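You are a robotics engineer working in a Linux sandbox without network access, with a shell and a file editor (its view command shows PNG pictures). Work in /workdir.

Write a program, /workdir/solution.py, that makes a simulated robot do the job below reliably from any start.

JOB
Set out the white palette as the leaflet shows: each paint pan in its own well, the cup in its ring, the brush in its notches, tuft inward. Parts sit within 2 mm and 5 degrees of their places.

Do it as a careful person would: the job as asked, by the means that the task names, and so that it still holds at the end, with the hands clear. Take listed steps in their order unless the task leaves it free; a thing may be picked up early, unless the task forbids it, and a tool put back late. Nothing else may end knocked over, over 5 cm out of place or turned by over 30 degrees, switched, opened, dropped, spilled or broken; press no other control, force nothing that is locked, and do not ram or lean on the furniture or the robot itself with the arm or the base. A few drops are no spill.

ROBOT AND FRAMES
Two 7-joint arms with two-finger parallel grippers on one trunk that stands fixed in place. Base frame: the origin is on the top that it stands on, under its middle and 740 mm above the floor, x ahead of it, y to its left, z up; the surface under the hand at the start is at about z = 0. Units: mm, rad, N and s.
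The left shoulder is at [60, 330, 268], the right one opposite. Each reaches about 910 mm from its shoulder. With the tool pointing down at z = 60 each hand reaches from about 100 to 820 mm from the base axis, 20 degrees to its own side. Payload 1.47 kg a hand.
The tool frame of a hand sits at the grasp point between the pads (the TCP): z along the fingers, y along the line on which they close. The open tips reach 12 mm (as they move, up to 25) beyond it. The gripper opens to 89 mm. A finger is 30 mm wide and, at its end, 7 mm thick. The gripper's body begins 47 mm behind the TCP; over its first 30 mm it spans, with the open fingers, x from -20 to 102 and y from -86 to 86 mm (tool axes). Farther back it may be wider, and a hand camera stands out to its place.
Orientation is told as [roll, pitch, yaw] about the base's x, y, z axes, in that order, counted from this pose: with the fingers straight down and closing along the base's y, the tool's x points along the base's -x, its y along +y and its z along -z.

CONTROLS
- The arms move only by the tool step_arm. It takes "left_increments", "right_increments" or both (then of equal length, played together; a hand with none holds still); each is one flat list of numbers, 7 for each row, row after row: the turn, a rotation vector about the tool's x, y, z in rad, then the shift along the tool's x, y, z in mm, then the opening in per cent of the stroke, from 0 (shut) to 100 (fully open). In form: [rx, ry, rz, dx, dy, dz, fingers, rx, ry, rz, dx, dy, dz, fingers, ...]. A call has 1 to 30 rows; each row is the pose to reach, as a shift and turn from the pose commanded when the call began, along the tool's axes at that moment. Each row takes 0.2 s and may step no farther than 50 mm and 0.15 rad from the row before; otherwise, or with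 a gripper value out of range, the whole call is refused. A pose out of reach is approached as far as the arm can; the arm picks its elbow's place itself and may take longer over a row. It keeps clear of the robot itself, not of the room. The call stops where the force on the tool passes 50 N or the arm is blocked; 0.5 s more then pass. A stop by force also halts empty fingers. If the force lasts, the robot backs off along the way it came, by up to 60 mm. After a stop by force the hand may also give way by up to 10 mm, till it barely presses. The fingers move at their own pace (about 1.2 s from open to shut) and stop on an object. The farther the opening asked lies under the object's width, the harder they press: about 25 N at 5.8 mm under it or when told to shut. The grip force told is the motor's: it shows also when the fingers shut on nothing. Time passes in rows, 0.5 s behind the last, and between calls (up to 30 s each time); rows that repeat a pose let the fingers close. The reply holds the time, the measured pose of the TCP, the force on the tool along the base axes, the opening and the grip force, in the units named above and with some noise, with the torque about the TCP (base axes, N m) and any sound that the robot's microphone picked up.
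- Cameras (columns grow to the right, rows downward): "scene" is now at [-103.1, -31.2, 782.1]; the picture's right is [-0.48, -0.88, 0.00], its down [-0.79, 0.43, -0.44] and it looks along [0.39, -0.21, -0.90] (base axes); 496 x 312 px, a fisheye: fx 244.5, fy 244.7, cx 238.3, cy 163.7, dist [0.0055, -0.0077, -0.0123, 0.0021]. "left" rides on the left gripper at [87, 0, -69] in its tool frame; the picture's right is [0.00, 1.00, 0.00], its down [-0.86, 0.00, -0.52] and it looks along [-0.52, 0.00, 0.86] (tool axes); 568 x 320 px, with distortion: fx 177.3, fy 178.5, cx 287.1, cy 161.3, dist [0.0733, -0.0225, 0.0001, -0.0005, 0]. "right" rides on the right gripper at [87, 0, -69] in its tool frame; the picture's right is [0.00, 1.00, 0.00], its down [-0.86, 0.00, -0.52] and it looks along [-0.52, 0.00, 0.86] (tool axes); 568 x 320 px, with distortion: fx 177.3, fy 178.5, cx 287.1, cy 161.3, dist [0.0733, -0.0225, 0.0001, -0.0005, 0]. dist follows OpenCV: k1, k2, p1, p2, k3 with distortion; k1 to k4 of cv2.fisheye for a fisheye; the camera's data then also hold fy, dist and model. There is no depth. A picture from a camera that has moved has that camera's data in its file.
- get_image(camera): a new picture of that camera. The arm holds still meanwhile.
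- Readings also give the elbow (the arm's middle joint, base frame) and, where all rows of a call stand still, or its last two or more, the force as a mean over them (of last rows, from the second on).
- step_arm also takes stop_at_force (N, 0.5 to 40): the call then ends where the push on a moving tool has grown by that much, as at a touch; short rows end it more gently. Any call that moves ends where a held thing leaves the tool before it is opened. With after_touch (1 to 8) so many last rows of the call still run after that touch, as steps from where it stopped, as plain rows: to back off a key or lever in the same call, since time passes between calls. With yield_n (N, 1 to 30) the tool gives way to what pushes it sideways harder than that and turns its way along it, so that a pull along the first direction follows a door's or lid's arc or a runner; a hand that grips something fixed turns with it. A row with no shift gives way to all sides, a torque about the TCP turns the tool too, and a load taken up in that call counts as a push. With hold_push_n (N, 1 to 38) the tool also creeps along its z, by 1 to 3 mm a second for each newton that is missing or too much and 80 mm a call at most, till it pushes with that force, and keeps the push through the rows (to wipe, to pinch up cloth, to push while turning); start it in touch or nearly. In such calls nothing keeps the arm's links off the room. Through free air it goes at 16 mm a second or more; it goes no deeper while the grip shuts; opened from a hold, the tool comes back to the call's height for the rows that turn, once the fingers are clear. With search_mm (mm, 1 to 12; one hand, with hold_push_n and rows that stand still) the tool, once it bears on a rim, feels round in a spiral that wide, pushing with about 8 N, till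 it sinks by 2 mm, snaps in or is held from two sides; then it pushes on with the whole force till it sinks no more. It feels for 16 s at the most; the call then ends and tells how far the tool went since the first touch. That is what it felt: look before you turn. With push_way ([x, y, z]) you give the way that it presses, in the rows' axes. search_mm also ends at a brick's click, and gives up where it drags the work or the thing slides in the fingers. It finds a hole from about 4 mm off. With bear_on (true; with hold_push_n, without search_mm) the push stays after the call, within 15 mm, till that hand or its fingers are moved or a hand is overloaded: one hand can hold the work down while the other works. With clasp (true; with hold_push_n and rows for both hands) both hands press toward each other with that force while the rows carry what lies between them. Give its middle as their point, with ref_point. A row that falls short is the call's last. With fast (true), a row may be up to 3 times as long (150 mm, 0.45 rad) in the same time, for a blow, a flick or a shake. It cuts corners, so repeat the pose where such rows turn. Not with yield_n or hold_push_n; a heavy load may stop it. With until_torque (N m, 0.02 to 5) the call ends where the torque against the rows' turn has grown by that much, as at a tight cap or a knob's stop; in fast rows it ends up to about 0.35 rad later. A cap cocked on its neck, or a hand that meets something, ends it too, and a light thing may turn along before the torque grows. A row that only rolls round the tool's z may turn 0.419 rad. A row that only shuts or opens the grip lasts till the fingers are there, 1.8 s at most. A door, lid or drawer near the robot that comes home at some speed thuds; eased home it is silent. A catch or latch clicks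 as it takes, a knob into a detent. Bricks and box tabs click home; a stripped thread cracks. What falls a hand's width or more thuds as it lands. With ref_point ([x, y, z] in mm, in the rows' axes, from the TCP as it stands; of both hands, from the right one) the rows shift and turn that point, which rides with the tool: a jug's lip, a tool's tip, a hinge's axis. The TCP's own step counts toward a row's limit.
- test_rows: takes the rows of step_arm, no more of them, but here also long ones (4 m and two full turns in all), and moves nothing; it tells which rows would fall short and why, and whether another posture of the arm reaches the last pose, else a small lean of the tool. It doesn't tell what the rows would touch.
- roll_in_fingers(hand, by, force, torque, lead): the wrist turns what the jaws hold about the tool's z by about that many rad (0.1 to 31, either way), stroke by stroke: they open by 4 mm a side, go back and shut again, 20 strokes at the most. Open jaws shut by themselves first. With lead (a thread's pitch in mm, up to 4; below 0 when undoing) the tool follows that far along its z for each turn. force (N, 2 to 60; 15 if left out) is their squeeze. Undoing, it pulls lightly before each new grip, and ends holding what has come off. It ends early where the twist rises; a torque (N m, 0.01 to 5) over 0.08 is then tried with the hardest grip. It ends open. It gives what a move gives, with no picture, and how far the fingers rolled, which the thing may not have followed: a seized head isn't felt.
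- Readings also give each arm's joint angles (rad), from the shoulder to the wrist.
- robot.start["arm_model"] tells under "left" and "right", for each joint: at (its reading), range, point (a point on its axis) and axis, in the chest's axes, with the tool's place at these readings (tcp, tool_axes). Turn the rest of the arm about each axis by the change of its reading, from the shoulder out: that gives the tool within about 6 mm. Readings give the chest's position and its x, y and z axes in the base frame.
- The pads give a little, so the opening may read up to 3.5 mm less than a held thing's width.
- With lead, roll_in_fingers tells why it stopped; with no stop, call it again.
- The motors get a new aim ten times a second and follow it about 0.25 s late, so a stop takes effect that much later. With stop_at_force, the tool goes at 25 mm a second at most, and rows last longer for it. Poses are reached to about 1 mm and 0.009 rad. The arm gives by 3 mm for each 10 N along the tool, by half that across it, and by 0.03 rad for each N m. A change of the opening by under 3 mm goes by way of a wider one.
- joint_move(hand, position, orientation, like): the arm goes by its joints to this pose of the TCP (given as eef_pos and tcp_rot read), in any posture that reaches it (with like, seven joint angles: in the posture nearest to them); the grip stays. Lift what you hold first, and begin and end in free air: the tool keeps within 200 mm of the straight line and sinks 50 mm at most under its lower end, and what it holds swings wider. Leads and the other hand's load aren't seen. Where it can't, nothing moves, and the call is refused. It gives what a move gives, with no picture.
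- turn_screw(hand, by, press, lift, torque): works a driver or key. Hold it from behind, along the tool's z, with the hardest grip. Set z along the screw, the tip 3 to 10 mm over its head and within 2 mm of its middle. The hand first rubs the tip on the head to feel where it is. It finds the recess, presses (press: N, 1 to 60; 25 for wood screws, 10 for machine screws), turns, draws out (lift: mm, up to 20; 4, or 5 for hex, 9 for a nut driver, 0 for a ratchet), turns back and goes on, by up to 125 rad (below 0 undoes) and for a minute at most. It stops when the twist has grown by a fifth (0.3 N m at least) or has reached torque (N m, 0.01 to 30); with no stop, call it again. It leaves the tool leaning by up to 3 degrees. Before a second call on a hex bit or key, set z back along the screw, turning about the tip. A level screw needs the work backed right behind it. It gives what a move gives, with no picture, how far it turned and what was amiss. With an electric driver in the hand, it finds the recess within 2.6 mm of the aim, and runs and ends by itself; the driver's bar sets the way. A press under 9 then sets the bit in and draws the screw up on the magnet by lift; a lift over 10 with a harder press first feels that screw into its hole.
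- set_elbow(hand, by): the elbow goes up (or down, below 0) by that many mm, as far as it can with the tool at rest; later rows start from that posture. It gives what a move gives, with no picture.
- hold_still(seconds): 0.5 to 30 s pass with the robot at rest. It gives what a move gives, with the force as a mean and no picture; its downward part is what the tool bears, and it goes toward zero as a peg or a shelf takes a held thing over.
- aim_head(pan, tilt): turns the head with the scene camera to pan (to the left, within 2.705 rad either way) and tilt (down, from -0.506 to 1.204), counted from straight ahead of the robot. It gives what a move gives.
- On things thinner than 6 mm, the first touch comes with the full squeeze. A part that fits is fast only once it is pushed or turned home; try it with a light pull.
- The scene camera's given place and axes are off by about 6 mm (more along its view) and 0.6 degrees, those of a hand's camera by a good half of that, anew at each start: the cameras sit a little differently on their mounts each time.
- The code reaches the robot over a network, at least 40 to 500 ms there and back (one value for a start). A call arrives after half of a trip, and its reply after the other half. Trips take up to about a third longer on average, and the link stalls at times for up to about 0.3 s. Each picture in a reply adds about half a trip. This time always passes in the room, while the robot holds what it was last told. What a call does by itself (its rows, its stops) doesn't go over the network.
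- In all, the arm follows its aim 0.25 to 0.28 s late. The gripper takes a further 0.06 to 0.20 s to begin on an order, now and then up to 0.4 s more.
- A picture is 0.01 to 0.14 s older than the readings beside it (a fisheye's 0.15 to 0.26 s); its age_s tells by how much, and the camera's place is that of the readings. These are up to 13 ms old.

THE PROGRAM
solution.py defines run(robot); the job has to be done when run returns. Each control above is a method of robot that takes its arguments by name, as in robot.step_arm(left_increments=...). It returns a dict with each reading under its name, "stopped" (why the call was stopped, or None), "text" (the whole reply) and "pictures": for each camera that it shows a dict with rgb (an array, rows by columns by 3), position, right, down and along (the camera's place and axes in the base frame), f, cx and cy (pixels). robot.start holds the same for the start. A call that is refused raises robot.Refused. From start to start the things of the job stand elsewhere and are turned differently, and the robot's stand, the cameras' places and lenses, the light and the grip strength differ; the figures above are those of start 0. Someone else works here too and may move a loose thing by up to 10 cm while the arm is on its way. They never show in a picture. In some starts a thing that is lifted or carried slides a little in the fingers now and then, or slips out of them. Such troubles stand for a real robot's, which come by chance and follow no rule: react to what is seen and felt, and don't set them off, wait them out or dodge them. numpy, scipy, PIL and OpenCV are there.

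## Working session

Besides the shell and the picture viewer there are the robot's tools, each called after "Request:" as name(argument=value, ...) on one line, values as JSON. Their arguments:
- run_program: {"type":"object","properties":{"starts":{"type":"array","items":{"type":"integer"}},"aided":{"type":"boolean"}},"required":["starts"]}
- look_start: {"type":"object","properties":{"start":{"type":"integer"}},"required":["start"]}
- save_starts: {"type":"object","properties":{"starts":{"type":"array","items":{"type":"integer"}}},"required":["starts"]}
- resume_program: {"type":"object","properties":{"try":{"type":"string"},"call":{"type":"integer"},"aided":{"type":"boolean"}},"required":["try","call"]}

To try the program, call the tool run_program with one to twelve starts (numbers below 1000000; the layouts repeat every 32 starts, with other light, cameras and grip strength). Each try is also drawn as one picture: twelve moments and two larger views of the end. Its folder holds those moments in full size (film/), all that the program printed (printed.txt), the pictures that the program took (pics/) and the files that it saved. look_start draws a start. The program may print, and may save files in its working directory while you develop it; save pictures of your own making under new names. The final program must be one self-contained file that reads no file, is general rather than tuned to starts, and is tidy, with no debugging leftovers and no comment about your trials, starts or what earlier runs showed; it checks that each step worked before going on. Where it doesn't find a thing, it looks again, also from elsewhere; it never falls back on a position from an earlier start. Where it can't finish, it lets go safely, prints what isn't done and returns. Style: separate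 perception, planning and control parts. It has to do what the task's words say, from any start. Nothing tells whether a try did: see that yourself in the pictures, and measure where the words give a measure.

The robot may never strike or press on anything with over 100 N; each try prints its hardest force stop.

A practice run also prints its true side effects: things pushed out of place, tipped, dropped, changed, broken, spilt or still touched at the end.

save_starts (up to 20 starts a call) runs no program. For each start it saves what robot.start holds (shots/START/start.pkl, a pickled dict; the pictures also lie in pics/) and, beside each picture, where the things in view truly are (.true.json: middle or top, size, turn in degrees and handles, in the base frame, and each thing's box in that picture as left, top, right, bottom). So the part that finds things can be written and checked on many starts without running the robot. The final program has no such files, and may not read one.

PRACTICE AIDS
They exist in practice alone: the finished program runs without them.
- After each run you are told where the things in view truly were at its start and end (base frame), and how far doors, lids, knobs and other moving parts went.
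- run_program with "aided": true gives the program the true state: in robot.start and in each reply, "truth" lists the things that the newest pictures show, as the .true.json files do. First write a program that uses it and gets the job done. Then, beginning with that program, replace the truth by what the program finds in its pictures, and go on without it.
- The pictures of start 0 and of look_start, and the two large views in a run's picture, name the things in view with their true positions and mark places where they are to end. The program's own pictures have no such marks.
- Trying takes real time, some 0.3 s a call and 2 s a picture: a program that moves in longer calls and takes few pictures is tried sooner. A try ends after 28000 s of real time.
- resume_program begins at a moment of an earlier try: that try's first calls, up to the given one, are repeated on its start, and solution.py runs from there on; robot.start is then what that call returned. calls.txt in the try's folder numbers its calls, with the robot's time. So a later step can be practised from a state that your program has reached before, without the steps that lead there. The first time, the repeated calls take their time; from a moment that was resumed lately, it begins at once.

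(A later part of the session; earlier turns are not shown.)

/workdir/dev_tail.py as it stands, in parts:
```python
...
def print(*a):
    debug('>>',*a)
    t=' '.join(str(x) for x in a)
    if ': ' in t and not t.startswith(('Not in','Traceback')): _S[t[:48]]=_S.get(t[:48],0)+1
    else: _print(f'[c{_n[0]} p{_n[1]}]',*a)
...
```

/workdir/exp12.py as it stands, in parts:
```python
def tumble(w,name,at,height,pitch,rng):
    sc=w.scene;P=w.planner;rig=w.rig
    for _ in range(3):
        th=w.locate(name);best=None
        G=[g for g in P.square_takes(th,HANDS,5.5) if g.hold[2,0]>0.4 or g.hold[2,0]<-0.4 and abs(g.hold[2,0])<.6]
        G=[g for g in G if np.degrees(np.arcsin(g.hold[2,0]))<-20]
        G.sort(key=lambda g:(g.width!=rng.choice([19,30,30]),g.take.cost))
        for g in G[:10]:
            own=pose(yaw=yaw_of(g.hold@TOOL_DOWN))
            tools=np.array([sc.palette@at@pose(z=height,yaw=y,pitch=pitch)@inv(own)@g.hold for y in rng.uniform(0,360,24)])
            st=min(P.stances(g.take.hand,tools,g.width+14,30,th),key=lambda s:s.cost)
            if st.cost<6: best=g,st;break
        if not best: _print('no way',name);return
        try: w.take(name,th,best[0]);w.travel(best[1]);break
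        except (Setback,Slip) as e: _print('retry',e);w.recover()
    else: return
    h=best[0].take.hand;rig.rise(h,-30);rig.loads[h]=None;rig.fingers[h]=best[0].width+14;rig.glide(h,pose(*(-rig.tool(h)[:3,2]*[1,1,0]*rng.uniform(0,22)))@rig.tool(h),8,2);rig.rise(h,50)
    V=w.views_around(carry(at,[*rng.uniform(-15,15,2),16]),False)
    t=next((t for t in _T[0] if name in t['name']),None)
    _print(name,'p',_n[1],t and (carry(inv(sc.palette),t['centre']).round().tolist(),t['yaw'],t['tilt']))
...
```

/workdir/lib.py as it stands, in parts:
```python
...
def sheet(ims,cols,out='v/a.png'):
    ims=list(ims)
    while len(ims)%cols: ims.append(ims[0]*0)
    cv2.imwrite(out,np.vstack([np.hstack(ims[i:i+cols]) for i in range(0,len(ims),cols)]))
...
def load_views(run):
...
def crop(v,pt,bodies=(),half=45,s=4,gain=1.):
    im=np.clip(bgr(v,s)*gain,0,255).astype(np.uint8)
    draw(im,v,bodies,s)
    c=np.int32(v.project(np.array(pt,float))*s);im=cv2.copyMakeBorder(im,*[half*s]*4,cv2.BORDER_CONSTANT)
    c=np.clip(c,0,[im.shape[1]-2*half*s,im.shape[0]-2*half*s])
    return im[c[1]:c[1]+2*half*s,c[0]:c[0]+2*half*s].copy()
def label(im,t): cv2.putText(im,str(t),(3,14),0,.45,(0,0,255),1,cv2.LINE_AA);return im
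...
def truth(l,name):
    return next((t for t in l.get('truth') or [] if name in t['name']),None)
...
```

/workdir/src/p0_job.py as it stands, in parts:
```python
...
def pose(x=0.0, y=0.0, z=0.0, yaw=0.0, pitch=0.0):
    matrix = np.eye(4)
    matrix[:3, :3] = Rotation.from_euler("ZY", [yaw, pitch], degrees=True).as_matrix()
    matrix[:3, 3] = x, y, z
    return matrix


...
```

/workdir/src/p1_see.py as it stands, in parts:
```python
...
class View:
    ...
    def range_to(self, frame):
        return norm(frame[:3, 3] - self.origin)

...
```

Request:
resume_program(try="042_start69", call=168, aided=true)

```text
start 69: the program crashed; ended at 282 s after 0 calls; force stops 0; side effects: none; picture: runs/045_start69/film.png
truly, at the start (base frame, mm): watercolour palette middle [183.0, 91.0, 15.0], turned 84.0 degrees; yellow paint pan middle [370.0, 371.0, 6.0], turned 110.0 degrees; red paint pan middle [147.0, -265.0, 6.0], turned -23.0 degrees; pink paint pan middle [358.0, 495.0, 6.0], turned -11.0 degrees; purple paint pan middle [300.0, -291.0, 6.0], turned 162.0 degrees; blue paint pan middle [116.0, -90.0, 6.0], turned 158.0 degrees; teal paint pan middle [410.0, -135.0, 6.0], turned 98.0 degrees; green paint pan middle [174.0, -115.0, 6.0], turned -86.0 degrees; beige paint pan middle [331.0, 270.0, 6.0], turned -78.0 degrees; brown paint pan middle [348.0, 157.0, 6.0], turned -93.0 degrees; grey paint pan middle [332.0, 43.0, 6.0], turned 16.0 degrees; black paint pan middle [401.0, -257.0, 6.0], turned -101.0 degrees; small water cup middle [38.0, 205.0, 17.0], turned 21.0 degrees; watercolour brush middle [343.0, -81.0, 15.0], turned -12.0 degrees; palette leaflet middle [567.0, 148.0, 133.0], turned -87.0 degrees; easel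 mast middle [360.0, -380.0, 6.0], turned 0.0 degrees
truly, at the end (base frame, mm): watercolour palette middle [183.0, 91.0, 15.0], turned 84.0 degrees; yellow paint pan middle [171.0, -20.0, 18.0], turned 84.0 degrees; orange paint pan middle [174.0, 12.0, 18.0], turned 83.0 degrees; red paint pan middle [177.0, 46.0, 18.0], turned -97.0 degrees; pink paint pan middle [181.0, 79.0, 18.0], turned -96.0 degrees; purple paint pan middle [184.0, 111.0, 18.0], turned 83.0 degrees; blue paint pan middle [116.0, -90.0, 6.0], turned 158.0 degrees; teal paint pan middle [410.0, -135.0, 6.0], turned 98.0 degrees; green paint pan middle [174.0, -115.0, 6.0], turned -86.0 degrees; beige paint pan middle [331.0, 270.0, 6.0], turned -78.0 degrees; brown paint pan middle [348.0, 157.0, 6.0], turned -93.0 degrees; grey paint pan middle [332.0, 43.0, 6.0], turned 16.0 degrees; black paint pan middle [401.0, -257.0, 6.0], turned -101.0 degrees; small water cup middle [38.0, 205.0, 17.0], turned 21.0 degrees; watercolour brush middle [343.0, -81.0, 15.0], turned -12.0 degrees; brush rest middle [339.0, -95.0, 9.0], turned -102.0 degrees
Traceback (most recent call last):
  File "solution.py", line 2464, in run
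    _run(robot)
    ~~~~^^^^^^^
  File "solution.py", line 2457, in run
    try: tumble(w,name,pose(*at[:2]),at[2]+8,98,rng)
         ~~~~~~^^^^^^^^^^^^^^^^^^^^^^^^^^^^^^^^^^^^^
  File "solution.py", line 2447, in tumble
    try: w.take(name,th,best[0]);w.travel(best[1]);break
         ~~~~~~^^^^^^^^^^^^^^^^^
  File "solution.py", line 2389, in _t
    debug('TAKE',name,thing.pose[:3,3],round(yaw_of(thing.pose)),grip.take.hand,'w',grip.width,'lean',round(tilt_of(grip.take.tool@TOOL_DOWN)),'cost',round(grip.take.cost,1),round(grip.put.cost,1),'things',len(self.scene.things))
                                                                                                                                                                                    ^^^^^^^^^^^^^
AttributeError: 'NoneType' object has no attribute 'cost'
```

```bash
cd /workdir; sed -i 's/best=g,st;break/g.put=st;best=g,st;break/' exp12.py solution.py; tail -7 solution.py
```

```text
        except (Setback,Lost,Slip) as e: _print(name,e);w.recover()
SPOTS=[(92,-30,44),(-60,-5,46),(-110,-45,40),(-85,45,50),(20,25,40),(115,50,40)]
_run=run
def run(robot):
    global RUN,VIEW
    RUN,VIEW='042_start69',37
    _run(robot)
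```

Request:
resume_program(try="042_start69", call=168, aided=true)

```text
start 69: the program ran to its end; ended at 598 s after 195 calls; force stops 0; side effects: none; picture: runs/046_start69/film.png
truly, at the start (base frame, mm): watercolour palette middle [183.0, 91.0, 15.0], turned 84.0 degrees; yellow paint pan middle [370.0, 371.0, 6.0], turned 110.0 degrees; red paint pan middle [147.0, -265.0, 6.0], turned -23.0 degrees; pink paint pan middle [358.0, 495.0, 6.0], turned -11.0 degrees; purple paint pan middle [300.0, -291.0, 6.0], turned 162.0 degrees; blue paint pan middle [116.0, -90.0, 6.0], turned 158.0 degrees; teal paint pan middle [410.0, -135.0, 6.0], turned 98.0 degrees; green paint pan middle [174.0, -115.0, 6.0], turned -86.0 degrees; beige paint pan middle [331.0, 270.0, 6.0], turned -78.0 degrees; brown paint pan middle [348.0, 157.0, 6.0], turned -93.0 degrees; grey paint pan middle [332.0, 43.0, 6.0], turned 16.0 degrees; black paint pan middle [401.0, -257.0, 6.0], turned -101.0 degrees; small water cup middle [38.0, 205.0, 17.0], turned 21.0 degrees; watercolour brush middle [343.0, -81.0, 15.0], turned -12.0 degrees; palette leaflet middle [567.0, 148.0, 133.0], turned -87.0 degrees; easel mast middle [360.0, -380.0, 6.0], turned 0.0 degrees
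truly, at the end (base frame, mm): watercolour palette middle [183.0, 91.0, 15.0], turned 84.0 degrees; yellow paint pan middle [171.0, -20.0, 18.0], turned 84.0 degrees; orange paint pan middle [174.0, 12.0, 18.0], turned 84.0 degrees; red paint pan middle [177.0, 46.0, 18.0], turned -97.0 degrees; pink paint pan middle [181.0, 79.0, 18.0], turned -96.0 degrees; purple paint pan middle [185.0, 111.0, 18.0], turned 84.0 degrees; blue paint pan middle [249.0, 164.0, 22.0], turned 133.0 degrees; teal paint pan middle [224.0, 38.0, 22.0], turned -49.0 degrees; green paint pan middle [215.0, -37.0, 22.0], turned 163.0 degrees; beige paint pan middle [148.0, -3.0, 25.0], turned 169.0 degrees; brown paint pan middle [144.0, 116.0, 22.0], turned -96.0 degrees; grey paint pan middle [154.0, 209.0, 24.0], turned -96.0 degrees; small water cup middle [38.0, 205.0, 17.0], turned 21.0 degrees; watercolour brush middle [343.0, -81.0, 15.0], turned -12.0 degrees; palette leaflet middle [567.0, 148.0, 133.0], turned -87.0 degrees; brush rest middle [339.0, -95.0, 9.0], turned -102.0 degrees
blue p 4 ([88.0, -41.0, 31.0], 109.0, 90)
teal p 8 ([-48.0, -46.0, 22.0], -49.0, 180)
green p 12 ([-123.0, -46.0, 22.0], 163.0, 0)
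beige p 16 ([-96.0, 24.0, 25.0], 169.0, 151)
retry the fingers did not close on it
brown p 26 ([21.0, 41.0, 22.0], -96.0, 0)
grey p 30 ([115.0, 42.0, 24.0], -96.0, 93)
```

```bash
cd /workdir; sed -i "s/RUN,VIEW='042_start69',37/RUN,VIEW='042_start73',37/; s/^SPOTS=.*/SPOTS=[(98,-10,44),(-95,5,46),(-40,-50,40),(-30,45,52),(30,-60,40),(80,40,40)]/" solution.py
```

```text
(no output)
```

Request:
resume_program(try="042_start73", call=165, aided=true)

```text
start 73: the program ran to its end; ended at 630 s after 199 calls; force stops 0; side effects: none; picture: runs/047_start73/film.png
truly, at the start (base frame, mm): watercolour palette middle [278.0, 82.0, 15.0], turned -93.0 degrees; yellow paint pan middle [124.0, 18.0, 6.0], turned -158.0 degrees; orange paint pan middle [213.0, 371.0, 6.0], turned -99.0 degrees; red paint pan middle [149.0, -256.0, 6.0], turned -173.0 degrees; pink paint pan middle [280.0, 286.0, 6.0], turned 50.0 degrees; purple paint pan middle [234.0, -286.0, 6.0], turned -162.0 degrees; blue paint pan middle [139.0, 119.0, 6.0], turned -152.0 degrees; teal paint pan middle [164.0, -94.0, 6.0], turned 75.0 degrees; green paint pan middle [288.0, -118.0, 6.0], turned -109.0 degrees; beige paint pan middle [227.0, 448.0, 6.0], turned -69.0 degrees; brown paint pan middle [108.0, 184.0, 6.0], turned -59.0 degrees; grey paint pan middle [163.0, 225.0, 6.0], turned 168.0 degrees; black paint pan middle [336.0, -176.0, 6.0], turned -58.0 degrees; small water cup middle [370.0, 290.0, 17.0], turned 177.0 degrees; watercolour brush middle [411.0, -103.0, 15.0], turned -5.0 degrees; palette leaflet middle [571.0, 50.0, 133.0], turned -95.0 degrees
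truly, at the end (base frame, mm): watercolour palette middle [278.0, 82.0, 15.0], turned -93.0 degrees; yellow paint pan middle [284.0, 195.0, 18.0], turned -93.0 degrees; orange paint pan middle [282.0, 162.0, 18.0], turned -93.0 degrees; red paint pan middle [280.0, 129.0, 18.0], turned -93.0 degrees; pink paint pan middle [279.0, 95.0, 18.0], turned 87.0 degrees; purple paint pan middle [277.0, 63.0, 18.0], turned -93.0 degrees; blue paint pan middle [241.0, -30.0, 25.0], turned -40.0 degrees; teal paint pan middle [316.0, 175.0, 26.0], turned 172.0 degrees; green paint pan middle [230.0, 114.0, 26.0], turned 56.0 degrees; beige paint pan middle [293.0, 109.0, 26.0], turned -95.0 degrees; brown paint pan middle [231.0, 29.0, 22.0], turned -63.0 degrees; grey paint pan middle [325.0, -26.0, 18.0], turned 16.0 degrees; black paint pan middle [336.0, -176.0, 6.0], turned -58.0 degrees; small water cup middle [370.0, 290.0, 17.0], turned 177.0 degrees; watercolour brush middle [411.0, -103.0, 15.0], turned -5.0 degrees; brush rest middle [409.0, -117.0, 9.0], turned -95.0 degrees
retry the hand did not get there
blue p 5 ([105.0, -19.0, 33.0], -45.0, 100)
teal p 9 ([-95.0, 32.0, 26.0], 172.0, 133)
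green p 13 ([-30.0, -50.0, 26.0], 56.0, 90)
beige p 17 ([-27.0, 13.0, 26.0], -95.0, 140)
brown p 21 ([55.0, -45.0, 22.0], -63.0, 180)
grey p 25 ([106.0, 52.0, 18.0], 16.0, 180)
```

```bash
cd /workdir; sed -i "s/RUN,VIEW='042_start73',37/RUN,VIEW='042_start79',40/; s/^SPOTS=.*/SPOTS=[(103,-22,44),(-30,0,46),(-100,-25,42),(-55,52,50),(40,-20,40),(85,-5,44)]/" solution.py
```

```text
(no output)
```

Request:
resume_program(try="042_start79", call=193, aided=true)

```text
start 79: the program ran to its end; ended at 588 s after 132 calls; force stops 0; side effects: none; picture: runs/048_start79/film.png
truly, at the start (base frame, mm): watercolour palette middle [294.0, 25.0, 15.0], turned -89.0 degrees; yellow paint pan middle [123.0, 51.0, 6.0], turned -126.0 degrees; orange paint pan middle [383.0, 376.0, 6.0], turned -26.0 degrees; red paint pan middle [112.0, -159.0, 6.0], turned 159.0 degrees; pink paint pan middle [283.0, 242.0, 6.0], turned 172.0 degrees; purple paint pan middle [357.0, -170.0, 6.0], turned -92.0 degrees; blue paint pan middle [110.0, -70.0, 6.0], turned 138.0 degrees; teal paint pan middle [176.0, 2.0, 6.0], turned 176.0 degrees; green paint pan middle [307.0, -160.0, 6.0], turned -106.0 degrees; beige paint pan middle [125.0, 204.0, 6.0], turned 39.0 degrees; brown paint pan middle [157.0, 301.0, 6.0], turned -28.0 degrees; black paint pan middle [262.0, -206.0, 6.0], turned -110.0 degrees; small water cup middle [502.0, 285.0, 17.0], turned -76.0 degrees; watercolour brush middle [414.0, -264.0, 15.0], turned 1.0 degrees; palette leaflet middle [551.0, 13.0, 133.0], turned -93.0 degrees; brush rest middle [413.0, -279.0, 9.0], turned -89.0 degrees
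truly, at the end (base frame, mm): watercolour palette middle [294.0, 25.0, 15.0], turned -89.0 degrees; yellow paint pan middle [292.0, 138.0, 18.0], turned -89.0 degrees; orange paint pan middle [292.0, 105.0, 18.0], turned -89.0 degrees; red paint pan middle [293.0, 72.0, 18.0], turned -89.0 degrees; pink paint pan middle [294.0, 38.0, 18.0], turned 91.0 degrees; purple paint pan middle [295.0, 5.0, 18.0], turned -89.0 degrees; blue paint pan middle [267.0, -84.0, 26.0], turned -51.0 degrees; teal paint pan middle [260.0, 38.0, 22.0], turned 63.0 degrees; green paint pan middle [260.0, 134.0, 26.0], turned 146.0 degrees; beige paint pan middle [348.0, 63.0, 28.0], turned -170.0 degrees; brown paint pan middle [157.0, 301.0, 6.0], turned -28.0 degrees; grey paint pan middle [271.0, -36.0, 22.0], turned 110.0 degrees; black paint pan middle [262.0, -206.0, 6.0], turned -110.0 degrees; small water cup middle [502.0, 285.0, 17.0], turned -76.0 degrees; watercolour brush middle [414.0, -264.0, 15.0], turned 1.0 degrees; palette leaflet middle [551.0, 13.0, 133.0], turned -93.0 degrees
blue p 4 ([97.0, -28.0, 26.0], -54.0, 90)
teal p 8 ([-13.0, -35.0, 22.0], 63.0, 180)
green p 12 ([-108.0, -32.0, 26.0], 149.0, 90)
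beige p 16 ([-37.0, 54.0, 28.0], -170.0, 148)
no way brown
retry it is no longer there
grey p 22 ([62.0, -24.0, 22.0], 110.0, 180)
```

```bash
cd /workdir; cat > t67.py <<'EOF'
from lib import *
CASES=[('046_start69',[('blue',4),('teal',8),('beige',16),('grey',30)]),
('047_start73',[('blue',5),('teal',9),('green',13),('beige',17),('brown',21),('grey',25)]),
('048_start79',[('blue',4),('teal',8),('green',12),('beige',16),('grey',22)]),
('042_start75',[('yellow',27),('yellow',73)])]
def cases():
    out=[]
    for run,cs in CASES:
        L=load_views(run)
        for name,p in cs:
            if run.startswith('042') and p==73: p=72
            ls=L[p-3:p] if not run.startswith('042') else (L[24:27] if p==27 else L[69:72])
            t=truth(L[min(p,len(L)-1)],name) or truth(ls[-1],name)
            l=ls[-1];others=[o['centre'] for o in l['truth'] if 'pan' in o['name'] and name not in o['name'] and o['name'].split()[0] not in l['seated']]
            out.append(dict(run=run,name=name,views=[m['v'] for m in ls],l={k:l[k] for k in('palette','seated','things')},t=t,others=others))
    return out
if __name__=='__main__':
    C=cases();pickle.dump(C,open('cases.pkl','wb'));ims=[]
    for i,c in enumerate(C):
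        print(i,c['run'],c['name'],c['t']['centre'],c['t']['tilt'],[round(v.range_to(pose(*c['t']['centre']))) for v in c['views']])
        ims+=[label(crop(v,c['t']['centre'],half=26,s=3),i) for v in c['views']]
    sheet(ims,9)
EOF
python t67.py
```

```text
0 046_start69 blue [233.0, 174.0, 31.0] 90 [217, 217, 213]
1 046_start69 teal [224.0, 38.0, 22.0] 180 [239, 207, 224]
2 046_start69 beige [148.0, -3.0, 25.0] 151 [217, 224, 231]
3 046_start69 grey [154.0, 209.0, 24.0] 93 [215, 227, 225]
4 047_start73 blue [254.0, -22.0, 33.0] 100 [218, 211, 217]
5 047_start73 teal [316.0, 175.0, 26.0] 133 [238, 213, 236]
6 047_start73 green [230.0, 114.0, 26.0] 90 [218, 226, 229]
7 047_start73 beige [293.0, 109.0, 26.0] 140 [216, 238, 241]
8 047_start73 brown [231.0, 29.0, 22.0] 180 [230, 218, 235]
9 047_start73 grey [325.0, -26.0, 18.0] 180 [237, 220, 212]
10 048_start79 blue [268.0, -72.0, 26.0] 90 [223, 219, 219]
11 048_start79 teal [260.0, 38.0, 22.0] 180 [237, 209, 236]
12 048_start79 green [260.0, 134.0, 26.0] 90 [229, 217, 215]
13 048_start79 beige [348.0, 63.0, 28.0] 148 [215, 227, 219]
14 048_start79 grey [271.0, -36.0, 22.0] 180 [233, 212, 228]
15 042_start75 yellow [333.0, 594.0, 26.0] 164 [223, 214, 351]
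16 042_start75 yellow [333.0, 594.0, 26.0] 164 [224, 234, 198]
```

View /workdir/v/a.png

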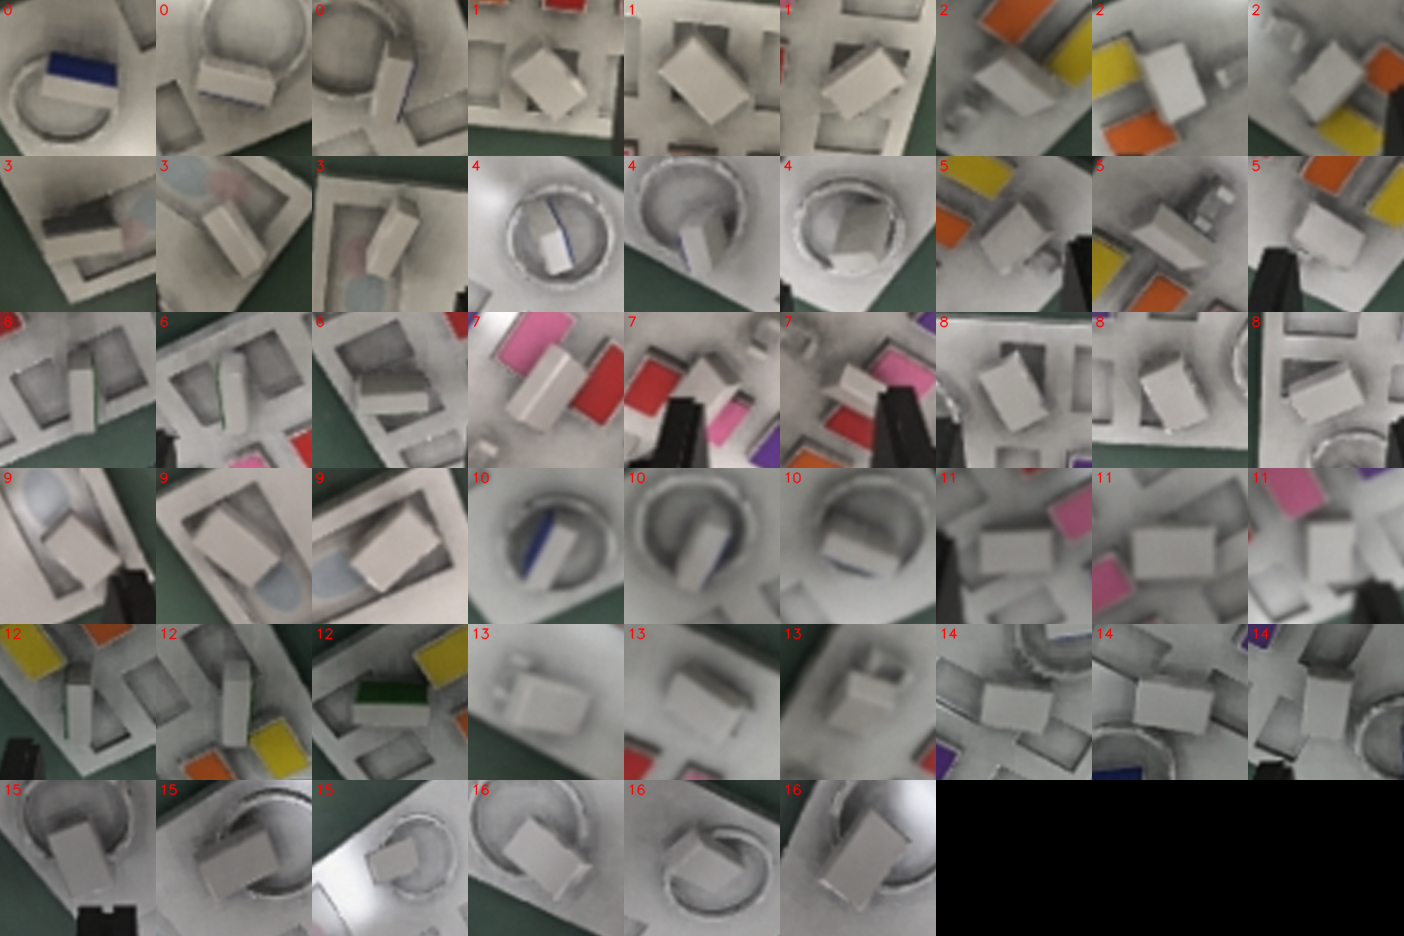

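```bash
cd /workdir; ls; cat build.sh; wc -l src/*.py
```

```text
__pycache__
ba0.py
ba1.py
ba2.py
base_explore.py
build.sh
cam.py
cases.pkl
col0.py
dev_tail.py
dump.py
e1.py
e10.py
e11.py
e12.py
e13.py
e14.py
e15.py
e16.py
e17.py
e2.py
e3.py
e4.py
e5.py
e6.py
e7.py
e8.py
e9.py
ed.py
exp1.py
exp10.py
exp11.py
exp12.py
exp2.py
exp3.py
exp4.py
exp5.py
exp6.py
exp7.py
exp8.py
exp9.py
expbase.py
leaf.py
lib.py
logm.py
mont.py
old_explore7.py
pics
rep.py
runs
s1.pkl
s2.pkl
scan1.pkl
shots
solution.py
sph.py
src
src_bak1
src_bak2
src_bak3
src_bak4
src_bak5
src_bak6
start0
t1.py
t10.py
t11.py
t12.py
t13.py
t14.py
t15.py
t16.py
t17.py
t18.py
t19.py
t2.py
t20.py
t21.py
t22.py
t23.py
t24.py
t25.py
t26.py
t27.py
t28.py
t29.py
t3.py
t30.py
t31.py
t32.py
t4.py
t40.py
t41.py
t42.py
t43.py
t44.py
t45.py
t5.py
t50.py
t51.py
t52.py
t53.py
t54.py
t55.py
t56.py
t57.py
t58.py
t59.py
t6.py
t60.py
t61.py
t62.py
t63.py
t64.py
t65.py
t66.py
t67.py
t7.py
t8.py
t9.py
t_det.py
t_pal.py
t_plan.py
t_room.py
tones.pkl
v
x0.pkl
#!/bin/bash
cd /workdir
if [ "$1" = final ]; then cat src/p*.py | grep -v '^ *debug(' > solution.py; else cat src/p*.py dev_tail.py > solution.py; fi
python -m py_compile solution.py && wc -l solution.py
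   207 src/p0_job.py
   445 src/p1_see.py
   120 src/p2_palette.py
   391 src/p3_scene.py
   544 src/p4_plan.py
   635 src/p5_control.py
  2342 total
```

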